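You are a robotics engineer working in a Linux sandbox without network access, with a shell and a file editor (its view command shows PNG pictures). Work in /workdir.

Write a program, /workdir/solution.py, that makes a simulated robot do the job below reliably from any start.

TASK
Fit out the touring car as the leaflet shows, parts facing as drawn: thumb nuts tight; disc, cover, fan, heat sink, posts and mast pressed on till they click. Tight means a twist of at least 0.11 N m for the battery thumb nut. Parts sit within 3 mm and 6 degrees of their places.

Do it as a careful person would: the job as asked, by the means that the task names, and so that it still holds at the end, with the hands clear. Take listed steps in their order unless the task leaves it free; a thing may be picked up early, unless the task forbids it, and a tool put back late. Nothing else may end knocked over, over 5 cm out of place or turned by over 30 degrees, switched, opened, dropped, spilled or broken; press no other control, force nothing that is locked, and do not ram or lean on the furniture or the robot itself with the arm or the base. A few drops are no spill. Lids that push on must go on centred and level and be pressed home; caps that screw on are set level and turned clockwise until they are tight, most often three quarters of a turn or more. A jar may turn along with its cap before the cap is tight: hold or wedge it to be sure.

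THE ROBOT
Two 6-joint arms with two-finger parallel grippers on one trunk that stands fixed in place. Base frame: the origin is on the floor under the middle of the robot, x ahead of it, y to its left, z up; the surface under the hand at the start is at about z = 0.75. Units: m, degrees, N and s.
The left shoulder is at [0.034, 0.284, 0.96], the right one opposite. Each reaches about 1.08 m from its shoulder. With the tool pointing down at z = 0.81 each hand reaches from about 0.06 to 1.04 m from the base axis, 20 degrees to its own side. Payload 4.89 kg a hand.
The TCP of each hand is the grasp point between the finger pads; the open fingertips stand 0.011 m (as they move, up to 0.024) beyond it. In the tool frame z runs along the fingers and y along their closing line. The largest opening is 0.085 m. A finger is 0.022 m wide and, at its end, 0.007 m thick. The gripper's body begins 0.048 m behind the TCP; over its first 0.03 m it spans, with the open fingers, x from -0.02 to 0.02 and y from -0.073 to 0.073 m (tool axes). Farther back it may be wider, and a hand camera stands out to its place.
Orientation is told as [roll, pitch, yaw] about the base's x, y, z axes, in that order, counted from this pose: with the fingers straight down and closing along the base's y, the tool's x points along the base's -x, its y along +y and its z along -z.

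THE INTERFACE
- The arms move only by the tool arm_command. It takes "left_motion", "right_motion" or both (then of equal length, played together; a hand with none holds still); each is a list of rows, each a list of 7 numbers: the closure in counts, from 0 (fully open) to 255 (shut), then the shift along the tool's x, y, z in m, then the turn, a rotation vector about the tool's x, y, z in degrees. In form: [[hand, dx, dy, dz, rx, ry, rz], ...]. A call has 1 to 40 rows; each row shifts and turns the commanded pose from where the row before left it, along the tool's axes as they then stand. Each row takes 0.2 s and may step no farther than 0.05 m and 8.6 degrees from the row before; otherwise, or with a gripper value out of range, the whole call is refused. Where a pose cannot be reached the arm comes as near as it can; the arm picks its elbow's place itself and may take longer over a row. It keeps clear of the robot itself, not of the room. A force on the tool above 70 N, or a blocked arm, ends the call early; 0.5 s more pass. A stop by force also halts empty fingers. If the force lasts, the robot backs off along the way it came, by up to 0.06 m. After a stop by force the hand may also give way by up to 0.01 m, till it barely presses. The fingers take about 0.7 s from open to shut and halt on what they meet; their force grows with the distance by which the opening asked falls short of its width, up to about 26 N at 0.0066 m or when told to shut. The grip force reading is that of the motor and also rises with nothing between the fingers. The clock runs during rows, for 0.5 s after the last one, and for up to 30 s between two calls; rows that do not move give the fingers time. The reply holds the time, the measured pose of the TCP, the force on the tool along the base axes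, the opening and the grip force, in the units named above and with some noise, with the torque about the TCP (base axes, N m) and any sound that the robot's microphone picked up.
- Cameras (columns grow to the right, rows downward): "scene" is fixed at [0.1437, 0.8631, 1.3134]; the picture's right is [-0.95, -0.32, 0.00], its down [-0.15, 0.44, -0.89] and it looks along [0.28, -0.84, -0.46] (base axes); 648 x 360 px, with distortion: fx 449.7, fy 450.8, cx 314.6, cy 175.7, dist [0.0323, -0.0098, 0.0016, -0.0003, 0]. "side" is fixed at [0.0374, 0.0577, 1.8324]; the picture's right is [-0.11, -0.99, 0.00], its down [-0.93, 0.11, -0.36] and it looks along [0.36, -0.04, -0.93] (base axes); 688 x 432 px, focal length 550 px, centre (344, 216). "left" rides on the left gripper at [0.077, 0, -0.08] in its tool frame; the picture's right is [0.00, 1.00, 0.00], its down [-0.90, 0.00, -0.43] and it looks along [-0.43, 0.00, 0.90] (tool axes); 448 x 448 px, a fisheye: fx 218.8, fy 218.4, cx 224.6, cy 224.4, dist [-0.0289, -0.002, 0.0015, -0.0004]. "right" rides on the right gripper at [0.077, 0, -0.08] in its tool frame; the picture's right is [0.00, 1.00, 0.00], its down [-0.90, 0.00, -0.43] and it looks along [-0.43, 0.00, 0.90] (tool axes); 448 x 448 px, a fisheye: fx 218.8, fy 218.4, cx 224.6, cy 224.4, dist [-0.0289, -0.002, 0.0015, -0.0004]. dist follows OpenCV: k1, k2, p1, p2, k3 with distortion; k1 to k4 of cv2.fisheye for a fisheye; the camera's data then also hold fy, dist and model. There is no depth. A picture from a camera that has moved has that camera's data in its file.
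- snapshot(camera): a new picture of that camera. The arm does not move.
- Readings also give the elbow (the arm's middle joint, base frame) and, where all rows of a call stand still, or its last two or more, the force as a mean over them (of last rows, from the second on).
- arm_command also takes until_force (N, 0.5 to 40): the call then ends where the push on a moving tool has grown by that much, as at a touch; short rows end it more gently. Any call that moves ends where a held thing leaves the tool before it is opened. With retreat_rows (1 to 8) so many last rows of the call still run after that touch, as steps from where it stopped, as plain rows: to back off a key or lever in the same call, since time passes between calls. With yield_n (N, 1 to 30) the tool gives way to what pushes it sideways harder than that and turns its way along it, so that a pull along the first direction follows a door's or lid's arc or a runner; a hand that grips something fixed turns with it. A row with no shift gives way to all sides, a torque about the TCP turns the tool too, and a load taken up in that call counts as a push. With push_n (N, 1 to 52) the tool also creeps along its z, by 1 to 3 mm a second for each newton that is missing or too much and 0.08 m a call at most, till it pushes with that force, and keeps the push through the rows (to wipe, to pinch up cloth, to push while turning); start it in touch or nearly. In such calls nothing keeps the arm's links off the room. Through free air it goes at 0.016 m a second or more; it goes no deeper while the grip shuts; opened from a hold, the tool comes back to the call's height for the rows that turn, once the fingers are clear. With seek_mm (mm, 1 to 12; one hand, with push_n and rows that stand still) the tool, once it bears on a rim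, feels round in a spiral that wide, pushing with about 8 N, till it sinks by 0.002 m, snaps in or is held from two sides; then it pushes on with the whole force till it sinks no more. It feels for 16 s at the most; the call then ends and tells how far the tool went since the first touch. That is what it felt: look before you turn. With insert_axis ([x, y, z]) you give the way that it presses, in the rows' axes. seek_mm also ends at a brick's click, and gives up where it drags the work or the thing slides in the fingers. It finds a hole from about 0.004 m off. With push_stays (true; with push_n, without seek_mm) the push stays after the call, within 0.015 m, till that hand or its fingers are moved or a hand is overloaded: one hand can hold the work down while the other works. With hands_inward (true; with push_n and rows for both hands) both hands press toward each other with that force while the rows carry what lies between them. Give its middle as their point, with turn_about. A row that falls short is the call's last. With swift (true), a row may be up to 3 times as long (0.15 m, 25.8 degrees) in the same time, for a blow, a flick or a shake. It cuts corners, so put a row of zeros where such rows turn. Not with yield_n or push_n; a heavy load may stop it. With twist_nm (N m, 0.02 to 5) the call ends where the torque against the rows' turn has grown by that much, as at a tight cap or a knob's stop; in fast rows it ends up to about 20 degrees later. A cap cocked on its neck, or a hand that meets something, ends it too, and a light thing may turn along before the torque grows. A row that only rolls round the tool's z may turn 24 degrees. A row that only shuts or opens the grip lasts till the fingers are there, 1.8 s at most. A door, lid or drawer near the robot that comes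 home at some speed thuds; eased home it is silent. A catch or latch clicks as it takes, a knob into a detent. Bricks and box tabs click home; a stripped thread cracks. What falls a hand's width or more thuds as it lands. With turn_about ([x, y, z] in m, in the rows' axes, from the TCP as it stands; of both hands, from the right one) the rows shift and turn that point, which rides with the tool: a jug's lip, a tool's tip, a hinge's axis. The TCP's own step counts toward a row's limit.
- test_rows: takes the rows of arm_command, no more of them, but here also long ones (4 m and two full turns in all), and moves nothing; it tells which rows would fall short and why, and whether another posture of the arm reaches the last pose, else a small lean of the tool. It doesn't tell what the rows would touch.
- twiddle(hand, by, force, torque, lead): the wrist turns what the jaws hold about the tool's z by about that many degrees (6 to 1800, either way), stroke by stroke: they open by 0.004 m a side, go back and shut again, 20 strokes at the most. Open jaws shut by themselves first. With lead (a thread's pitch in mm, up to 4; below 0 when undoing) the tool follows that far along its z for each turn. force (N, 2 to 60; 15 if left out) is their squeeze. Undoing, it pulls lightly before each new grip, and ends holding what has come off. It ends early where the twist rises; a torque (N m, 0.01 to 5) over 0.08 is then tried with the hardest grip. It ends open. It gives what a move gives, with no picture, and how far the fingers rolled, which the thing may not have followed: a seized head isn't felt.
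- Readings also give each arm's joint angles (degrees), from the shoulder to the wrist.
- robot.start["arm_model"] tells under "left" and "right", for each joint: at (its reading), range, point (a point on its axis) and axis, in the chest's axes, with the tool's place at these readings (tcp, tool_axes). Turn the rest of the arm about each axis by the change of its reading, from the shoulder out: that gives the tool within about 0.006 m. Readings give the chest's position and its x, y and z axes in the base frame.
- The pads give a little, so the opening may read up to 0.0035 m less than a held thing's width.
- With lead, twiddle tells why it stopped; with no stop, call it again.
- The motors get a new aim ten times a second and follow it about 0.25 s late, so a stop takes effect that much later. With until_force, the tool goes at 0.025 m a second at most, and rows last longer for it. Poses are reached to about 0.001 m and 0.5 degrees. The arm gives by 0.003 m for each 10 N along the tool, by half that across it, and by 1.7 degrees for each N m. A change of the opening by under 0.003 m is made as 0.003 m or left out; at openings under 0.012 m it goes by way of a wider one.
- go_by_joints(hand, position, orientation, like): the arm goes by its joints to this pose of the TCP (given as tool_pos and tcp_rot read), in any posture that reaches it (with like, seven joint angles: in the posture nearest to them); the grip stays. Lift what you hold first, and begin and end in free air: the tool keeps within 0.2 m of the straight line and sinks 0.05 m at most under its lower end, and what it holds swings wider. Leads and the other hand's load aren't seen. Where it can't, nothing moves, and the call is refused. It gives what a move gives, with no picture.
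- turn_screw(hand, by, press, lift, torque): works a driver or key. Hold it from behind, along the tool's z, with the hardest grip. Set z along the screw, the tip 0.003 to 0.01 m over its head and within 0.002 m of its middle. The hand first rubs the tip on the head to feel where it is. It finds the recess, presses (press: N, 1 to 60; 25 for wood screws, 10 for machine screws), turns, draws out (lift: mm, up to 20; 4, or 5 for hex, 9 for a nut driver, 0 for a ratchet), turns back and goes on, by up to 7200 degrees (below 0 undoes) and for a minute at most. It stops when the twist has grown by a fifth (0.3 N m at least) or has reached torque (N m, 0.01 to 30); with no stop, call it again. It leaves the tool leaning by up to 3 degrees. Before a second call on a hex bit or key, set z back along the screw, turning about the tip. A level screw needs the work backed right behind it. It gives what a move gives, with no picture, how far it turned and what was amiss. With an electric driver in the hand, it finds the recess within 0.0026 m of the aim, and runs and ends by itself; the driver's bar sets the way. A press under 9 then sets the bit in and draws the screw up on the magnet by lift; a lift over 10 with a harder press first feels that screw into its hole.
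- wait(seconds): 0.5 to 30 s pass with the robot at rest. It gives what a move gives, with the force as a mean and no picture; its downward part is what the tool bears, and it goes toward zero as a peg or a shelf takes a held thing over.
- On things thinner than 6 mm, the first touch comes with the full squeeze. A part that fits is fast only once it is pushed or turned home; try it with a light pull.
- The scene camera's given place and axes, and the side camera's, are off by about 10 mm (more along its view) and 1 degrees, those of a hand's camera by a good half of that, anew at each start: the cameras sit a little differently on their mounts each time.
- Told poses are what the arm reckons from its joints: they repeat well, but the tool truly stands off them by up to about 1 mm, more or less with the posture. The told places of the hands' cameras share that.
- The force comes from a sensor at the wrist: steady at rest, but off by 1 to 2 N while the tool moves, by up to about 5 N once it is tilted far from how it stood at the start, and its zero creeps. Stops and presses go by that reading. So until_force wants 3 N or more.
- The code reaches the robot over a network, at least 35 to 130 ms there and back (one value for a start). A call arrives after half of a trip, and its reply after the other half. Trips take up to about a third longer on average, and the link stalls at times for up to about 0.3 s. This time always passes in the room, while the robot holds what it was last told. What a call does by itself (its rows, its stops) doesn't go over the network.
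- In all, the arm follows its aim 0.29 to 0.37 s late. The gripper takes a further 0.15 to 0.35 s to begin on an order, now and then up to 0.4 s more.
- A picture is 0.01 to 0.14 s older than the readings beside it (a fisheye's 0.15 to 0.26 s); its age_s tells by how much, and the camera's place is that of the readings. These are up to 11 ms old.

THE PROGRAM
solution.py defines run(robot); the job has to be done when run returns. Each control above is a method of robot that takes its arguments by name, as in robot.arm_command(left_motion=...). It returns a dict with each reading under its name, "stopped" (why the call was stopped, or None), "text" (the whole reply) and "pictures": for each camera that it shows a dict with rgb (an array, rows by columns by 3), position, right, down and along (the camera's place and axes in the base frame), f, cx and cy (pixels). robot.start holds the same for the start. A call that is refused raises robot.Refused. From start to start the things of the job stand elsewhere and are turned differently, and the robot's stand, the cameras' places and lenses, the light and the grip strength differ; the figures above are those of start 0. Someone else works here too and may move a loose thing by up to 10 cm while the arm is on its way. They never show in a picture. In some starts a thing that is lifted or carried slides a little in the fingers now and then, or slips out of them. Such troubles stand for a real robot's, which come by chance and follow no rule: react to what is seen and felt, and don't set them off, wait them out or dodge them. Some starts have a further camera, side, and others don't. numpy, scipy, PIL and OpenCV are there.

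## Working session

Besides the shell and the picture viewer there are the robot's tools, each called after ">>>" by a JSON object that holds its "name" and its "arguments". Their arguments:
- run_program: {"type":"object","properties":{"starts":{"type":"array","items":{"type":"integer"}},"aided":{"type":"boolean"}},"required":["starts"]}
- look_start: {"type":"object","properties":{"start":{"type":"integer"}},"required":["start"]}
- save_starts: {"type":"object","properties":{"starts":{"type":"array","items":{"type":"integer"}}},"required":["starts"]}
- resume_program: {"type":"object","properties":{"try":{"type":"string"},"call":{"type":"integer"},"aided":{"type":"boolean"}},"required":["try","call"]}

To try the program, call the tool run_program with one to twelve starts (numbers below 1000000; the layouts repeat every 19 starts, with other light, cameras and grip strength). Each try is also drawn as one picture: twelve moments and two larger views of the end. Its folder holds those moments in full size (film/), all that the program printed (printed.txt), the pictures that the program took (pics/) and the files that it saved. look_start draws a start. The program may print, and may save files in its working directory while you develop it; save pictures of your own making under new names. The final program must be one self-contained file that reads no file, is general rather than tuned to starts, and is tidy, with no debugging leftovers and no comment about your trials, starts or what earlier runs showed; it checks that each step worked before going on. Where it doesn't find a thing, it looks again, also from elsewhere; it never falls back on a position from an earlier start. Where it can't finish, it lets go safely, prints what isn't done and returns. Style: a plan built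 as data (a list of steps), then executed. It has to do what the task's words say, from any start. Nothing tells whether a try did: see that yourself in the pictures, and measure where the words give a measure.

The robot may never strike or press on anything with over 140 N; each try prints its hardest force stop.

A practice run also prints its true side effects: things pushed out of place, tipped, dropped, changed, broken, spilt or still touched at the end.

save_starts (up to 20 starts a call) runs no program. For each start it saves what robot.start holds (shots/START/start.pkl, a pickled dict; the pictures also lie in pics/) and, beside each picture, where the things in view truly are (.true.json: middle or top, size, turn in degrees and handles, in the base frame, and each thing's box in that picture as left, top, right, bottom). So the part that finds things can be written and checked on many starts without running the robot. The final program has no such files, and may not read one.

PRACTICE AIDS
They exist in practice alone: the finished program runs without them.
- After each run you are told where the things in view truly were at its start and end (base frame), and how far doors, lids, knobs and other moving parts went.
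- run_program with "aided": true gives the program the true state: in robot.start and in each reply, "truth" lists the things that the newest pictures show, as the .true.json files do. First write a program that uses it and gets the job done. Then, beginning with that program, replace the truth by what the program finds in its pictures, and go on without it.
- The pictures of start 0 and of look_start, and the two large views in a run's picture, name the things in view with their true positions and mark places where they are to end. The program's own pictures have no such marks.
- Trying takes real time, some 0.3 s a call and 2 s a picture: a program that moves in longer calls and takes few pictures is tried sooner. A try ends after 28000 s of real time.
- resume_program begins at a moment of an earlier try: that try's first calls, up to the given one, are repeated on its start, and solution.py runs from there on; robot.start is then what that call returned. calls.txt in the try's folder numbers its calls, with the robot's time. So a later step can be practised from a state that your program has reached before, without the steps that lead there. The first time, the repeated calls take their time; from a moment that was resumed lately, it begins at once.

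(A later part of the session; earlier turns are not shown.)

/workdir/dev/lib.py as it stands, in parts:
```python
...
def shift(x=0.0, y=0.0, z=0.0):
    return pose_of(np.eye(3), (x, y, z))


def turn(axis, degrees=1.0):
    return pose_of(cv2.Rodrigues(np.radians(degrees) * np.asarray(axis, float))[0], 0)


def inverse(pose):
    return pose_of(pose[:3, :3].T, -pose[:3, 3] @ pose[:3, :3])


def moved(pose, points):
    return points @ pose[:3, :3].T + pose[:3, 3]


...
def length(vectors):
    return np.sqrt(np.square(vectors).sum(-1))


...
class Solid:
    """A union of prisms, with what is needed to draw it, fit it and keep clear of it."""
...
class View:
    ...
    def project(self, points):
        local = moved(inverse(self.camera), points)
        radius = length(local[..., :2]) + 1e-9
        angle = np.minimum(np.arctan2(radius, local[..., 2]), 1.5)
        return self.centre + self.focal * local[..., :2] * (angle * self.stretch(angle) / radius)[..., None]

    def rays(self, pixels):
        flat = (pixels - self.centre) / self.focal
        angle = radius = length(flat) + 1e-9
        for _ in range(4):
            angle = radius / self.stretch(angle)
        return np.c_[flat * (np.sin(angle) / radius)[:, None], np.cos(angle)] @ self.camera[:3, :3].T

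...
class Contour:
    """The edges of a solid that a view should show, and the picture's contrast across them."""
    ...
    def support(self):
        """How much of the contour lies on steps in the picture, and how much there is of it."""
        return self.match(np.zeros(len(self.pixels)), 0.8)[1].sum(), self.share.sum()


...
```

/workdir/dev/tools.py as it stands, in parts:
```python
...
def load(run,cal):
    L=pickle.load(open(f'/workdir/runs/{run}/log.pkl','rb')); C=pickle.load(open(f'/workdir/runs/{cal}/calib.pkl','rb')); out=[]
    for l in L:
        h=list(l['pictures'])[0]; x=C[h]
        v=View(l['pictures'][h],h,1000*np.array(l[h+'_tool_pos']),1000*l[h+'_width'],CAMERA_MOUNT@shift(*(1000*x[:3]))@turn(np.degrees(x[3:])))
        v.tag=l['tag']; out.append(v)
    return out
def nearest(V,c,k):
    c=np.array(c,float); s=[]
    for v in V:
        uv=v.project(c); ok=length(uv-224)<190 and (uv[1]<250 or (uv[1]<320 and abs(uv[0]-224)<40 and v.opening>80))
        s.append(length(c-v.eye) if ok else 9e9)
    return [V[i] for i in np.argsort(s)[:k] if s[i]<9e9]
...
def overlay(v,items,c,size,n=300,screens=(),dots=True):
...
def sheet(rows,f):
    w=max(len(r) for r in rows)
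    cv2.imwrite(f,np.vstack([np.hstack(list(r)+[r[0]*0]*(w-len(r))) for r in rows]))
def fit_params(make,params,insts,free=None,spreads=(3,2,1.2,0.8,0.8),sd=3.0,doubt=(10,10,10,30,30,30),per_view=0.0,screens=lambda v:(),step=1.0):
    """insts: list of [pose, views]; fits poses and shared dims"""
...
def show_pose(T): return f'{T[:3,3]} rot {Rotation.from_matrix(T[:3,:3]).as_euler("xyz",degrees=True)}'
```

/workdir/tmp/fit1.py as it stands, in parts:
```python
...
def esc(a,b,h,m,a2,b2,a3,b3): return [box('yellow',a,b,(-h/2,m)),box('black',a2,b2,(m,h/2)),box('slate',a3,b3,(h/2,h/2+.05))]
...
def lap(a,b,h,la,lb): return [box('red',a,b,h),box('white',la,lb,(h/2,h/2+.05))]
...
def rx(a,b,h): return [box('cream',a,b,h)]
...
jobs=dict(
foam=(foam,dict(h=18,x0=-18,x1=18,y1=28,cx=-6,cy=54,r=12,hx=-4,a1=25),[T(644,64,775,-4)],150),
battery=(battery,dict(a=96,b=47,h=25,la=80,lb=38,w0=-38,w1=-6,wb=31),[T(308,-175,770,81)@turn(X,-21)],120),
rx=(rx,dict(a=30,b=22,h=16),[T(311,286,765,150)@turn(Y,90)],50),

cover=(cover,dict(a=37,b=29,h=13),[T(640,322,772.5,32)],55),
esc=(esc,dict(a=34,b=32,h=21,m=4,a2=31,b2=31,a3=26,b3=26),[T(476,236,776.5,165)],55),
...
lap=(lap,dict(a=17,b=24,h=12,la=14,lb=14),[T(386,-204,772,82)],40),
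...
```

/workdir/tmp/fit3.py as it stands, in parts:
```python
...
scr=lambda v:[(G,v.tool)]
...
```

View /workdir/tmp/a.png

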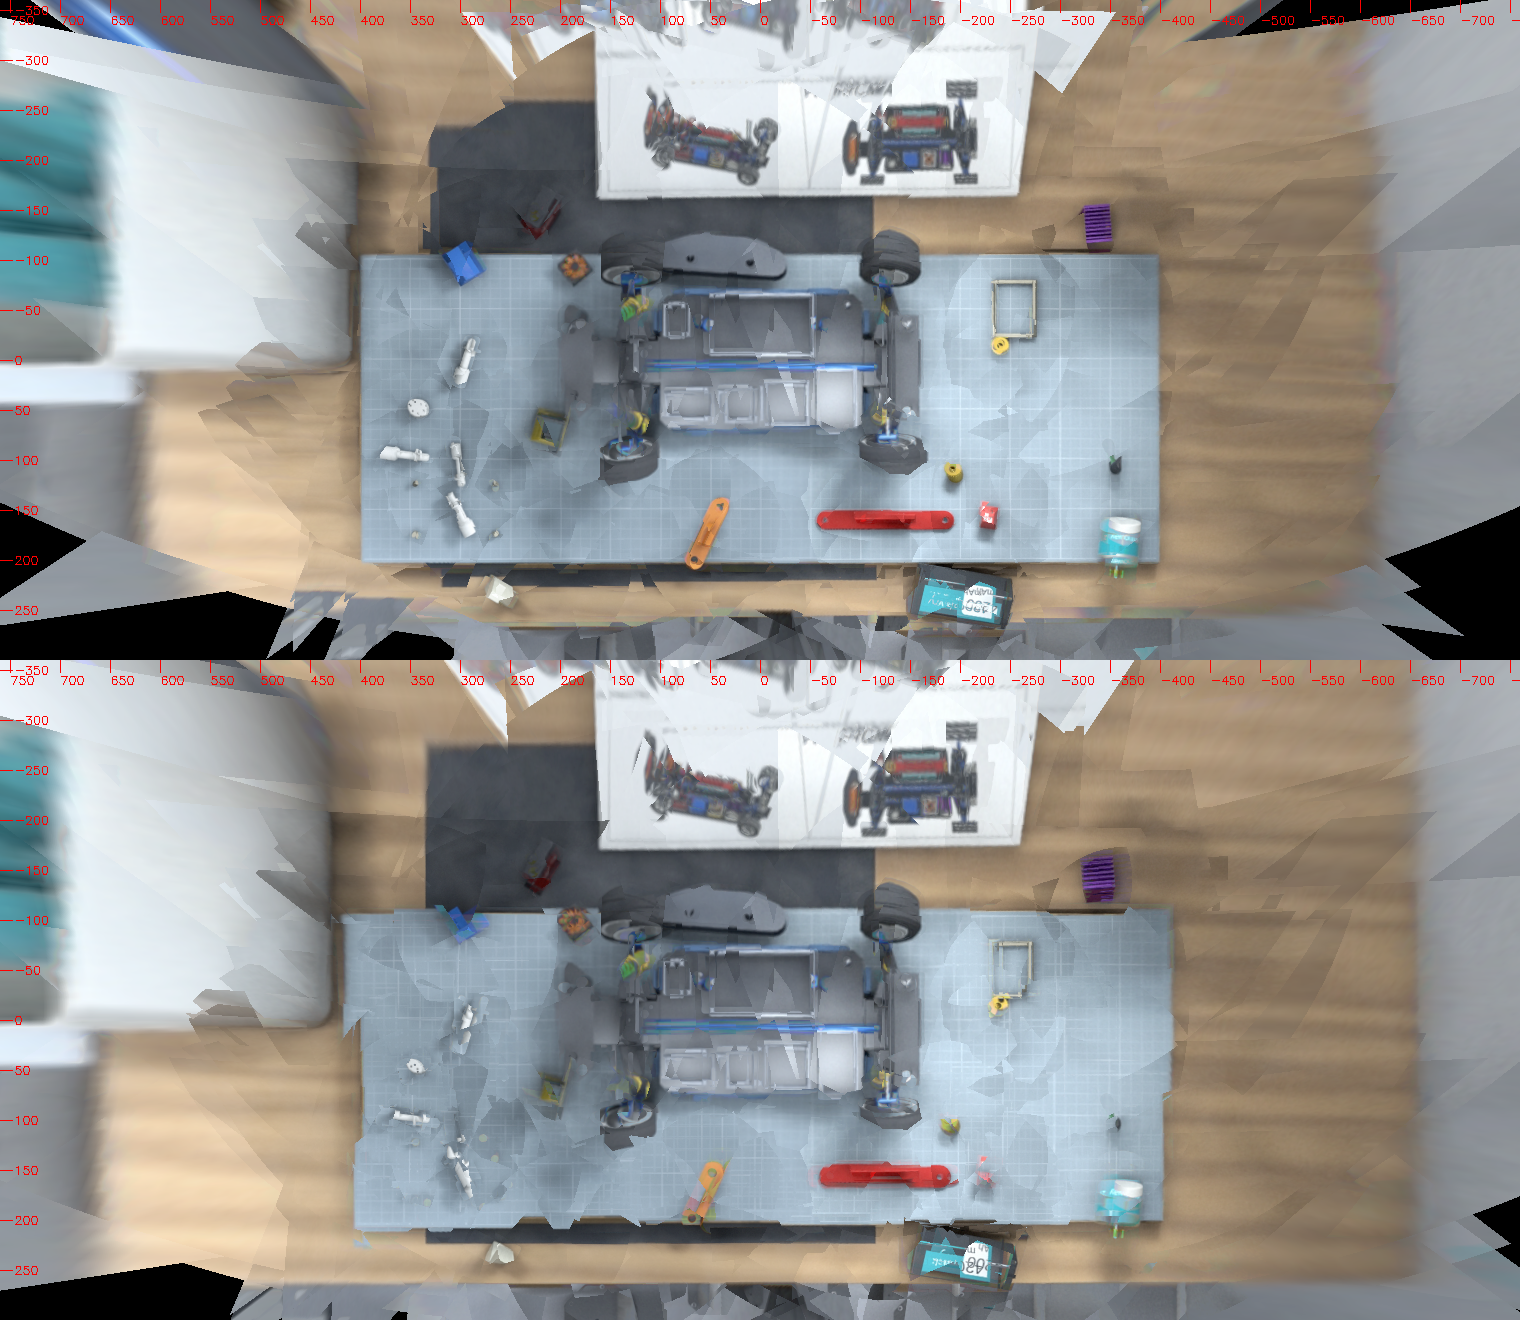

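```bash
cd /workdir; cat > tmp/fit4.py <<'E'
from fit3 import *
A=[v for v in load('006_start0','007_start0')+load('007_start0','007_start0') if v.tag!='finger']
T0=shift(543.2,25,766)@turn(Z,89.94)
def bench(**p):
    g=type('P',(),p); L=[box('board',(g.x0,g.x1),(g.y0,g.y1),(-0.1,0)),box('mat',(g.mx0,g.mx1),(g.my0,g.my1),(-16,-15.9)),box('wood',(g.tx0,g.tx1),(-600,g.ty1),(-16.2,-16))]
    f=shift(g.cx,g.cy); L+=[box('beige',(k*g.ca/2,k*(g.ca/2+g.ct)),g.cb+2*g.ct,(0,g.cz),f) for k in(1,-1)]+[box('beige',g.ca,(k*g.cb/2,k*(g.cb/2+g.ct)),(0,g.cz),f) for k in(1,-1)]
    L+=[rod('beige',g.pd,(0,g.pz),shift(x,y)) for x in (g.px0,g.px1) for y in (g.py0,g.py1)]
    return L
par=dict(x0=-399,x1=399,y0=-106,y1=202,mx0=-114,mx1=334,my0=-276,my1=222,tx0=-656,tx1=664,ty1=262,cx=-253,cy=-50,ca=37,cb=52,ct=2.5,cz=6,pd=5,pz=6,px0=267,px1=345,py0=123,py1=174)
insts=[[T0,A[::2]]]
P,S=fit_params(bench,par,insts,per_view=0.3,doubt=(.001,)*6,screens=scr,step=3,spreads=(4,2,1.2,.8))
rows=[]
for c,sz in (((-253,-50,0),90),((305,150,0),120),((-354,107,30),110),((520,-50,50),400)):
    c=moved(T0,np.array(c,float)); vs=nearest(A,c,16); rows.append([overlay(v,[(S,T0)],c,sz,360,scr(v)) for v in (vs[0],vs[3],vs[6],vs[-1])])
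sheet(rows,'tmp/a.png')
E
time ./py tmp/fit4.py; cat runs/006_start11/printed.txt | cut -c1-160 | tail -22;  python3 - <<'E'
import pickle
L=pickle.load(open('/workdir/runs/006_start11/log.pkl','rb'))
for l in L:
    if 'right' in l['pictures'] and l['right_tool_pos'][1]<-0.3: print(l['tag'],l['right_tool_pos'],l['right_tcp_rot'],l['right_joint angles'],l['right_elbow'],l['stopped'])
E
```

```text
x0=-398.68 x1=399.21 y0=-106.05 y1=201.91 mx0=-114.75 mx1=335.07 my0=-275.98 my1=223.05 tx0=-658.95? tx1=660.35? ty1=262.63 cx=-254.10 cy=-51.28 ca=40.60 cb=55.37 ct=0.18 cz=5.87 pd=5.79 pz=4.97 px0=264.83 px1=345.17 py0=123.35 py1=173.39
    121.1 (array([-0.1, -1.2, -0.4]), array([-0.1, -0. ,  0.1]))
    122.1 (array([-0.1, -1.2, -0.4]), array([-0.2, -0. ,  0.2]))
123.4 (array([-0.2, -0.9, -0.7]), array([-0.48,  0.15, -0.2 ]))
    124.4 (array([-0.3, -1. , -0.9]), array([-0.38,  0.18,  0.3 ]))
    125.3 (array([-0.3, -1. , -0.9]), array([-0.38,  0.18,  0.3 ]))
126.7 (array([-0.2, -0.7, -0.8]), array([-0.14,  0.01, -0.1 ]))
    127.7 (array([-0.3, -0.6, -0.9]), array([-0.08, -0.06, -0.1 ]))
    128.6 (array([-0.3, -0.6, -0.9]), array([-0.08, -0.06, -0.1 ]))
0 131.9 0.0851 0.0
   133.1 0.0851
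100 135.0 0.052 0.0
   136.1 0.052
170 137.8 0.0281 0.1
   138.9 0.0281
215 140.8 0.0131 0.1
   141.9 0.0131
255 143.6 0.0 18.2
   144.8 0.0
0 146.8 0.0849 0.0
   147.9 0.0849
STOP stopped in row 18 (right hand): the arm was blocked (forearm on something outside); the commanded pose is now the measured one
right 339.92555928230286 235.5Traceback (most recent call last):
  File "/workdir/tmp/fit4.py", line 14, in <module>
    c=moved(T0,np.array(c,float)); vs=nearest(A,c,16); rows.append([overlay(v,[(S,T0)],c,sz,360,scr(v)) for v in (vs[0],vs[3],vs[6],vs[-1])])
                                                                                                                              ~~^^^
IndexError: list index out of range

real	0m4.534s
user	0m4.189s
sys	0m0.277s
```

View /workdir/tmp/a.png

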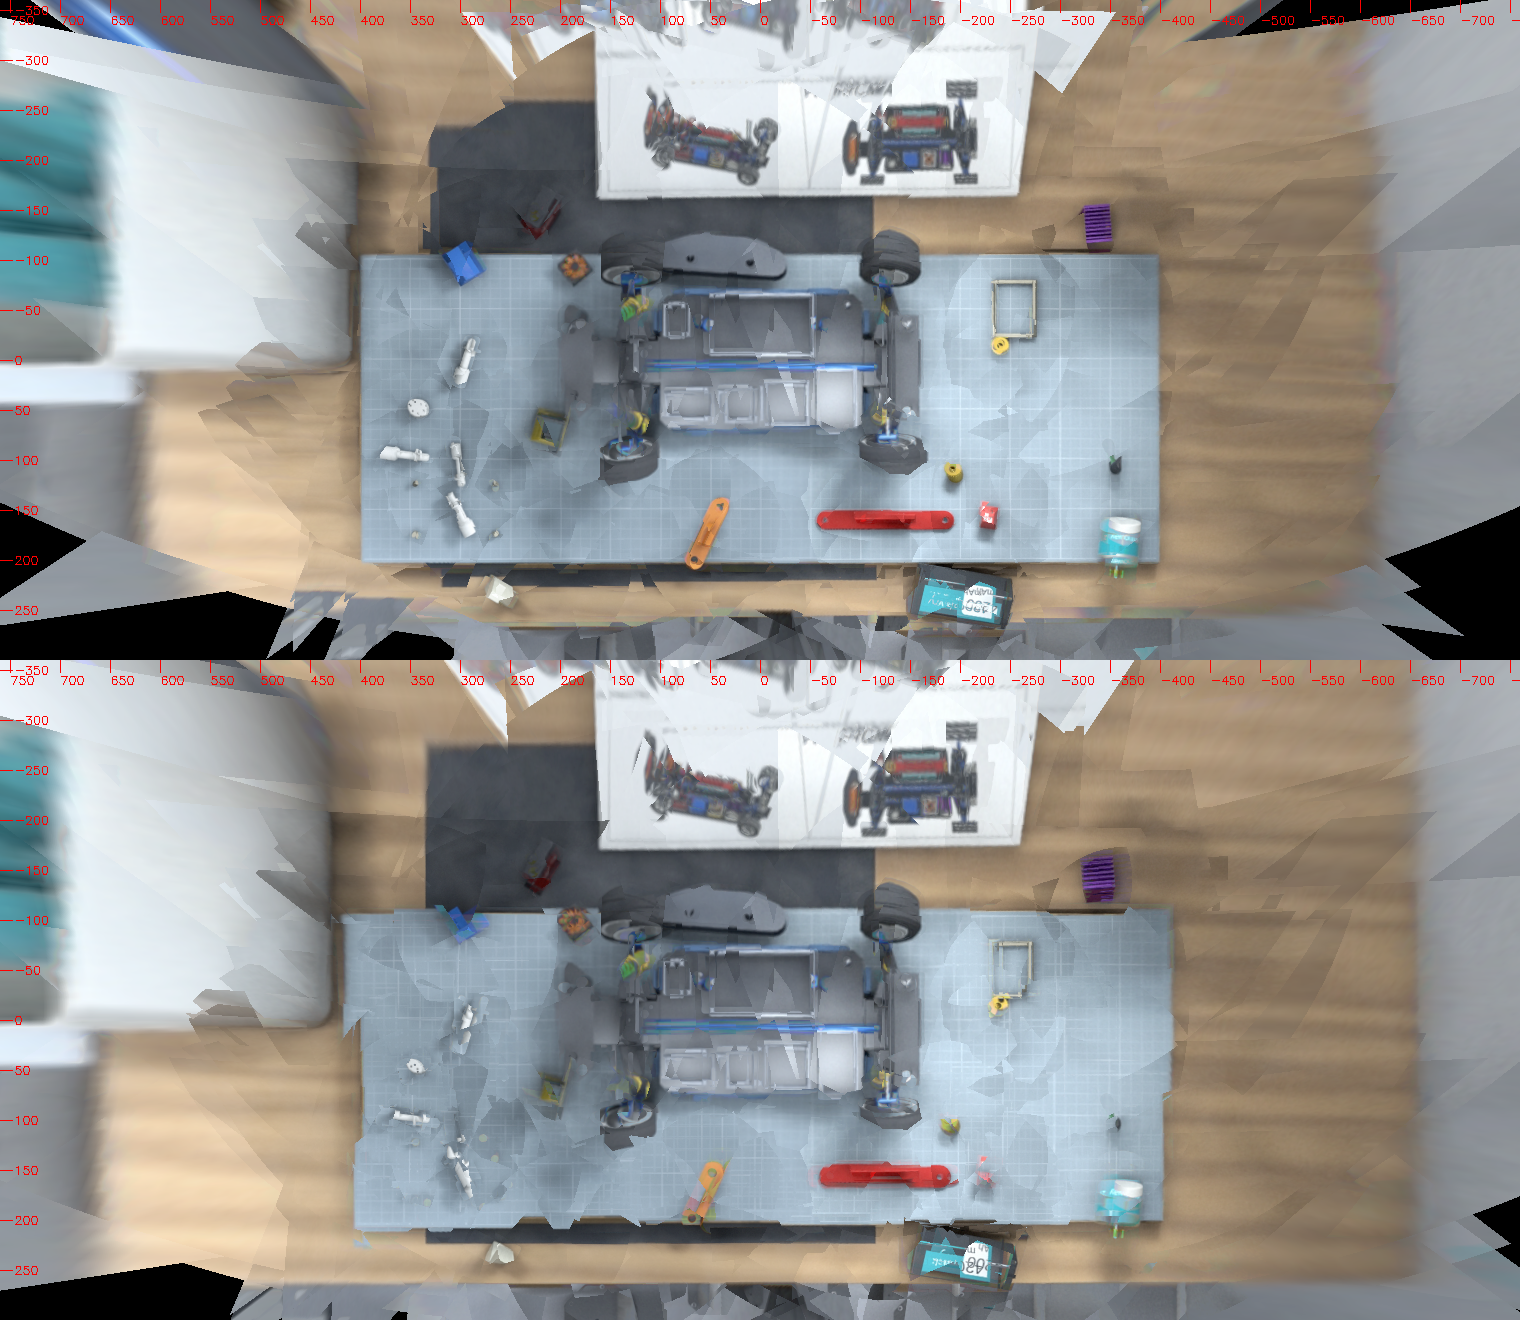

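```bash
cd /workdir; cat > tmp/fit5.py <<'E'
from fit3 import *
A=[v for v in load('006_start0','007_start0')+load('007_start0','007_start0') if v.tag!='finger']
T0=shift(543.2,25,766)@turn(Z,89.94)
def tri(v,px): return v.eye,v.rays(np.array([px],float))[0]
def binm(x0,x1,y0,y1,z): return [box('white',(x0,x1),(y0,y1),(z-0.1,z))]
def leaf(w,h): return [box('white',w,(0,h),(-1,0))]
C=[v for v in A if v.tag=='calib']
L=[T0@shift(-47,-165,-16)@turn(Z,180)@turn(X,60),C]
P,S=fit_params(leaf,dict(w=420,h=297),[L],per_view=0.3,sd=10,screens=scr,step=4,spreads=(8,6,4,2,1.2,.8)); print(show_pose(inverse(T0)@L[0]))
rows=[]
best=[]
B=[v for v in A if v.side=='left' and length(v.project(moved(T0,np.array([450,-50,100.])))-224)<170]
print(len(B))
for z in range(60,170,8):
  for x in range(400,460,5):
    for y in (5,15,25):
      s=np.sum([Contour(v,Solid(binm(x,x+250,y-330,y,z),8),T0,scr(v),3).support() for v in B[::4]],0); best.append((s[0]/s[1],z,x,y))
best.sort(reverse=True); print(best[:5]); _,z,x,y=best[0]
P,Sb=fit_params(binm,dict(x0=x,x1=x+250,y0=y-330,y1=y,z=z),[[T0,B]],per_view=0.3,sd=10,doubt=(.001,)*6,screens=scr,step=4,spreads=(4,2,1.2,.8))
rows.append([overlay(v,[(S,L[0])],moved(L[0],np.array([0,150,0.])),520,360,scr(v)) for v in C[::6]])
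rows.append([overlay(v,[(Sb,T0)],moved(T0,np.array([500,-90,60.])),450,360,scr(v)) for v in B[::len(B)//4][:4]])
def mast(d,z1,d2,z2,d3,z3): return [rod('black',d,(0,z1)),rod('green',d2,(z1,z2)),rod('black',d3,(z2,z3))]
M=[shift(435.4,-329.4,766),nearest(A,[435,-329,810],12)]
P,Sm=fit_params(mast,dict(d=11.5,z1=15.5,d2=3,z2=80,d3=4.5,z3=86),[M],per_view=0.3,doubt=(3,3,.001,1,1,.01),screens=scr); print(show_pose(inverse(T0)@M[0]))
rows.append([overlay(v,[(Sm,M[0])],[435,-329,810],110,360,scr(v)) for v in M[1][::3]])
sheet(rows,'tmp/a.png')
E
time ./py tmp/fit5.py
```

```text
w=423.11? h=297.00?
[ -49.08 -170.69  -12.79] rot [  60.13   -0.   -179.37]
5
[(np.float64(nan), 60, 400, 5), (np.float64(nan), 60, 400, 15), (np.float64(nan), 60, 400, 25), (np.float64(nan), 60, 405, 5), (np.float64(nan), 60, 405, 15)]
x0=403.49? x1=650.00? y0=-325.00? y1=3.27? z=73.14?
d=11.42 z1=15.56? d2=2.96 z2=78.27? d3=4.56 z3=85.02?
[-355.09  107.71   -0.  ] rot [ -0.11  -0.15 -89.94]/workdir/tmp/fit5.py:17: RuntimeWarning: invalid value encountered in scalar divide
  s=np.sum([Contour(v,Solid(binm(x,x+250,y-330,y,z),8),T0,scr(v),3).support() for v in B[::4]],0); best.append((s[0]/s[1],z,x,y))

real	0m5.186s
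user	0m4.957s
sys	0m0.153s
```

View /workdir/tmp/a.png

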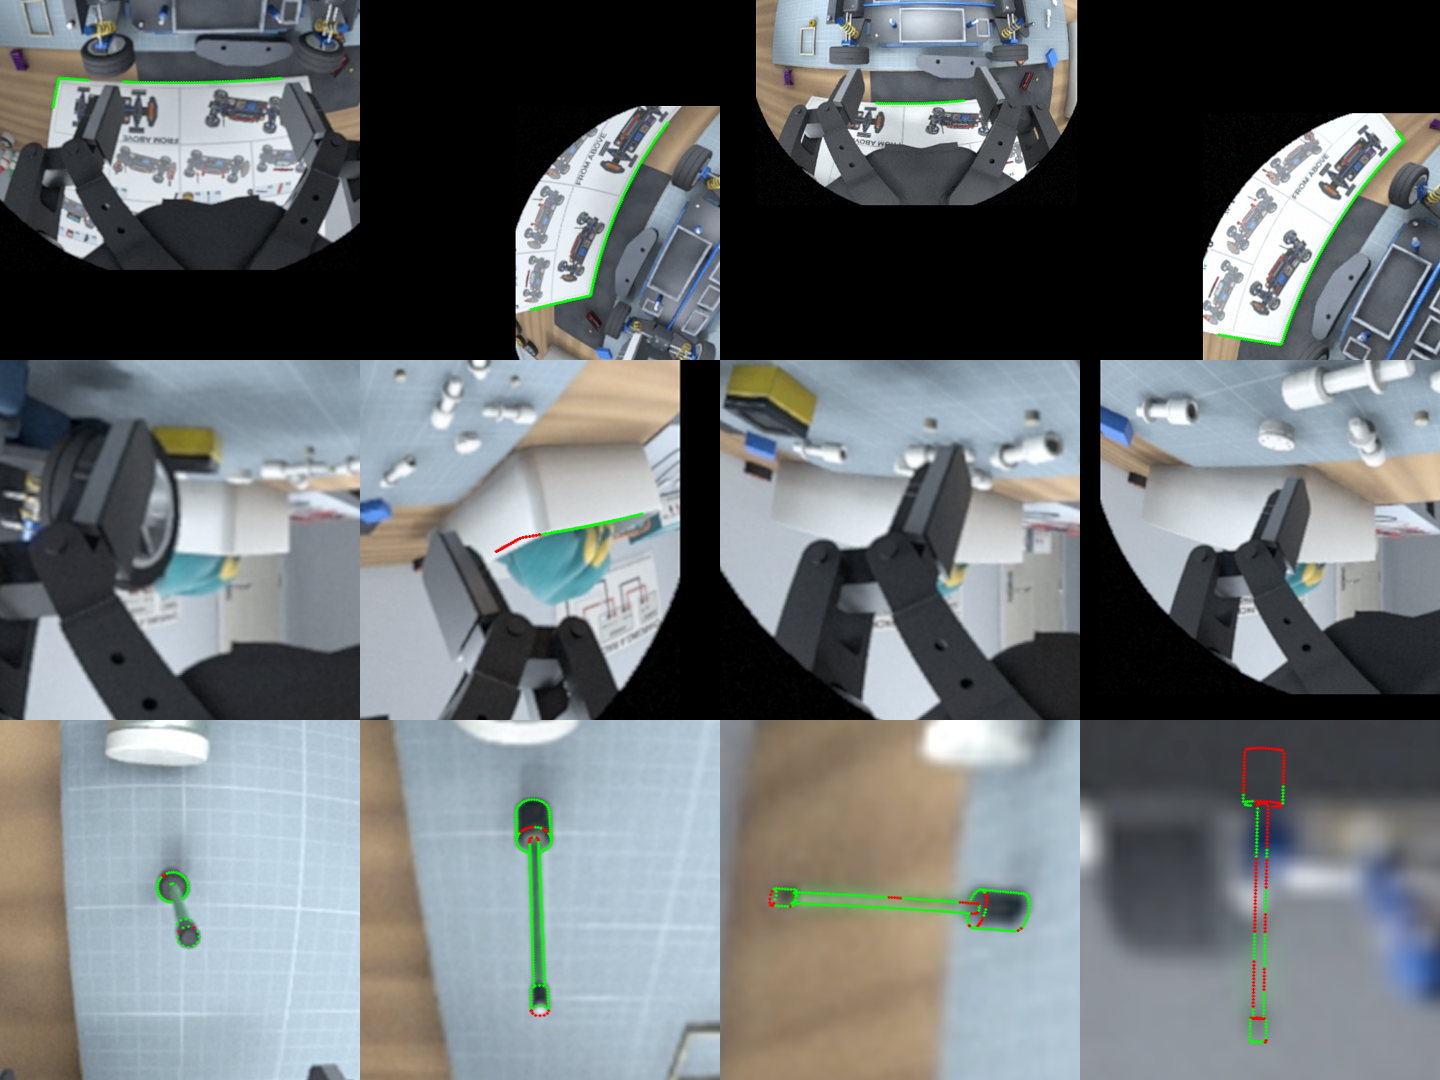

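```bash
cd /workdir; cat > tmp/fit6.py <<'E'
from fit3 import *
T0=shift(543.2,25,766)@turn(Z,89.94)
def bay(cx,cy,a,b,t,z1):
    f=shift(cx,cy); return [box('wall',a+2*t,b+2*t,(z1-.05,z1),f),box('hole',a,b,(z1-.05,z1+.02),f)]
B=dict(lap=(85,-35.7,18.4,25.3,33),bat=(0,-33,97.4,48.4,36),srv=(72.5,36,41.4,21.4,40),rx=(21,36,31.4,23.4,36),esc=(-25,36,35.4,33.4,35),mot=(-73,32.7,37.4,52.5,40))
par=dict(t=3,fx=184,fy=30,fz=60,fd=6.4,sx=60,sy=-33,sz=54,sz2=67.5,sd=8.6,sd2=4.3,mx=-87,my=-49,mz=38,md=4.5,rx=-150.5,ry=28,rz0=76,rz=84,rd=6.5,shz=34,shy=3.5,shd=5,px0=-158,px1=-139,py=36,bx0=167,bx1=196,by=52,bz=29)
for k,v in B.items(): par.update({k+'x':v[0],k+'y':v[1],k+'a':v[2],k+'b':v[3],k+'z':v[4]})
def car(**p):
    g=type('P',(),p); L=[]
    for k in B: L+=bay(p[k+'x'],p[k+'y'],p[k+'a'],p[k+'b'],g.t,p[k+'z'])
    for k in (1,-1):
        L+=[rod('steel',g.fd,(29,g.fz),shift(g.fx,k*g.fy)),rod('blue',g.sd,(29,g.sz),shift(k*g.sx,g.sy)),rod('steel',g.sd2,(g.sz,g.sz2),shift(k*g.sx,g.sy)),rod('steel',g.rd,(g.rz0,g.rz),shift(g.rx,k*g.ry))]
    L+=[rod('steel',g.md,(29,g.mz),shift(g.mx,g.my)),rod('blue',g.shd,(-105,105),shift(0,g.shy,g.shz)@turn(Y,90))]
    L+=[box('deck',(g.bx0,g.bx1),2*g.by,(g.bz-.1,g.bz)),box('deck',(g.px0,g.px1),2*g.py,(g.rz0-.1,g.rz0))]
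    return L
big=Solid([rod('tyre',63,(k*69,k*93),shift(j*128,0,50.3)@turn(X,-90)) for j in(1,-1) for k in (1,-1)]+[box('a',(j*134,j*139),66,(40,90)) for j in (1,-1)]+[box('a',(j*110,j*145),36,(29,64)) for j in (1,-1)])
sc2=lambda v:scr(v)+[(big,T0)]
insts=[[T0,V]]
P,S=fit_params(car,par,insts,per_view=0.3,doubt=(.001,)*6,screens=sc2,step=2,spreads=(2,1.2,.8,.8))
rows=[]
for c,sz in (((184,0,45),110),((70,0,40),110),((-70,0,40),130),((-140,0,70),120)):
    c=moved(T0,np.array(c,float)); vs=nearest(V,c,16); rows.append([overlay(v,[(S,T0)],c,sz,400,sc2(v)) for v in (vs[0],vs[3],vs[6],vs[-1])])
sheet(rows,'tmp/a.png')
E
time ./py tmp/fit6.py
```

```text
t=3.09 fx=183.90 fy=30.18 fz=59.70 fd=6.37 sx=59.92 sy=-32.91 sz=53.71 sz2=67.53 sd=8.44 sd2=4.47 mx=-86.78 my=-48.96 mz=37.82 md=4.48 rx=-150.05 ry=28.07 rz0=75.43 rz=83.82 rd=6.34 shz=34.28 shy=2.86 shd=3.72 px0=-157.88 px1=-139.32 py=35.78 bx0=167.11 bx1=195.96 by=51.13 bz=28.95 lapx=84.95 lapy=-35.82 lapa=18.32 lapb=25.24 lapz=33.14 batx=-0.04 baty=-32.97 bata=97.32 batb=48.29 batz=35.87 srvx=71.92 srvy=36.08 srva=41.36 srvb=21.25 srvz=41.30 rxx=20.90 rxy=36.07 rxa=31.41 rxb=23.40 rxz=36.12 escx=-25.10 escy=36.10 esca=35.48 escb=33.49 escz=35.03 motx=-73.07 moty=31.92 mota=37.35 motb=51.38 motz=39.91
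real	0m8.137s
user	0m7.511s
sys	0m0.360s
```

View /workdir/tmp/a.png

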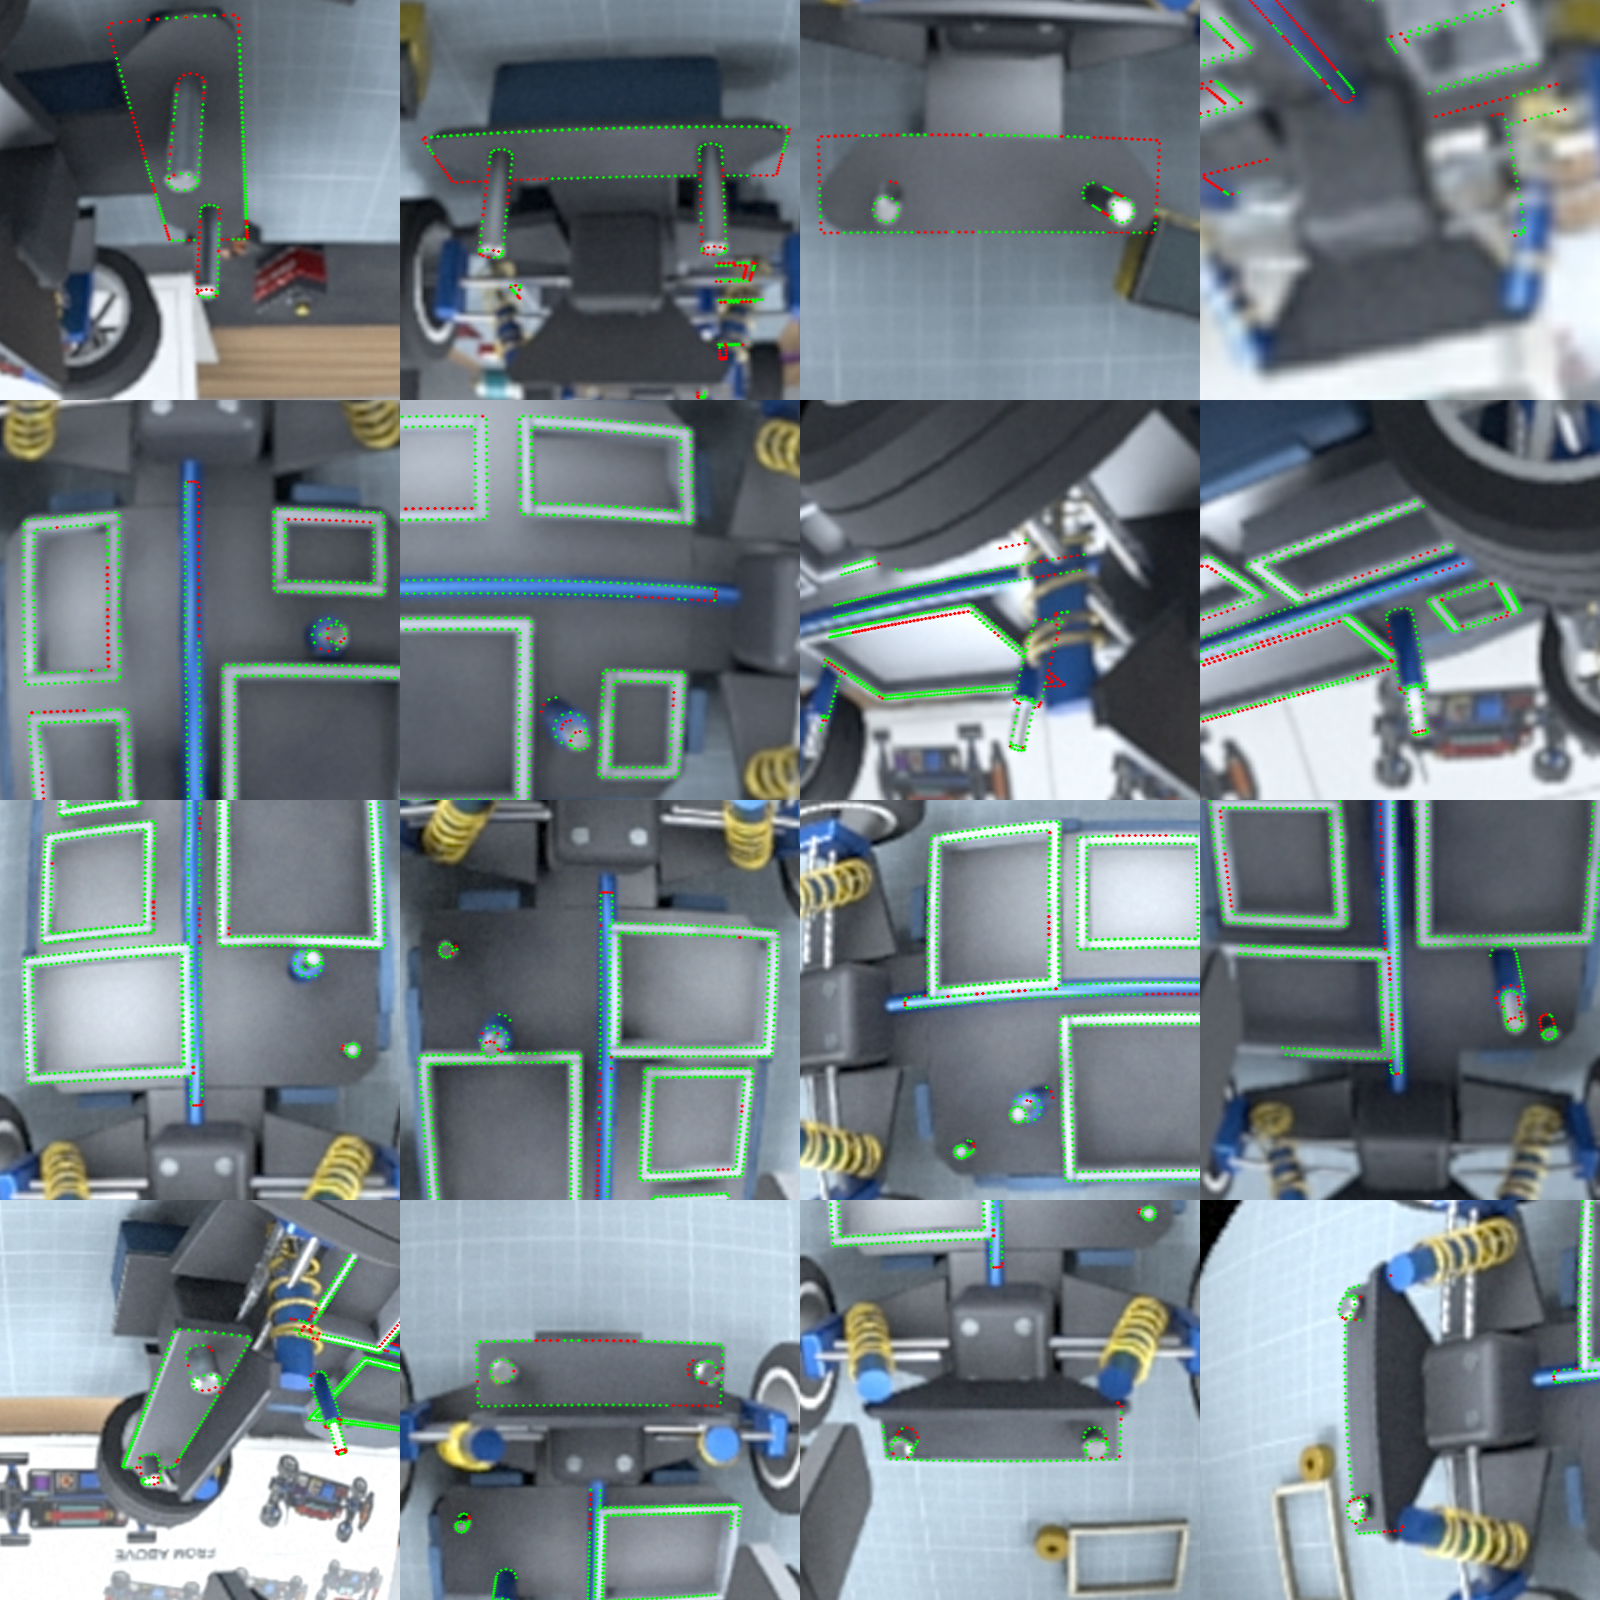

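```bash
cd /workdir
cat > tmp/t.py <<'E'
from fit1 import *
rows=[]
for n in ['motor','sink','fan','disc','cover','esc','nut']:
    make,par,poses,size=jobs[n]; c=poses[0][:3,3]
    rows.append([overlay(v,[],c,size*0.95,220) for v in nearest(V,c,7)])
sheet(rows,'tmp/a.png')
import json,glob
for i in range(19):
    T={}
    for f in glob.glob(f'shots/{i}/pics/*.true.json'):
        for t in json.load(open(f))['things']: T[t['name']]=t
    print(i,{k.split()[-1]:t['tilt'] for k,t in T.items() if t['tilt']>3})
E
./py tmp/t.py
```

```text
0 {'receiver': 38, 'battery': 21, 'post': 89}
1 {'receiver': 48, 'fan': 90, 'sink': 28, 'post': 89}
2 {'motor': 105, 'post': 89}
3 {'receiver': 180, 'bumper': 42, 'plate': 21, 'transponder': 90, 'post': 89}
4 {'battery': 17, 'post': 89}
5 {'servo': 90, 'motor': 19, 'plate': 16}
6 {'controller': 32, 'battery': 10, 'sink': 27, 'post': 89}
7 {'transponder': 90, 'cover': 27, 'post': 89}
8 {'cover': 37, 'post': 89}
9 {'controller': 90, 'motor': 85, 'bumper': 90}
10 {'fan': 90, 'post': 89}
11 {'controller': 45, 'cover': 32, 'sink': 27, 'post': 89}
12 {'servo': 90, 'motor': 155, 'battery': 10, 'plate': 121, 'fan': 90, 'nut': 90, 'post': 89}
13 {'battery': 17, 'post': 89}
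14 {'motor': 112, 'bumper': 37, 'disc': 180}
15 {'motor': 111, 'bumper': 16, 'post': 89}
16 {'controller': 90, 'battery': 9, 'post': 87}
17 {'servo': 90, 'battery': 10, 'nut': 90, 'post': 89}
18 {'servo': 90, 'disc': 85}
```

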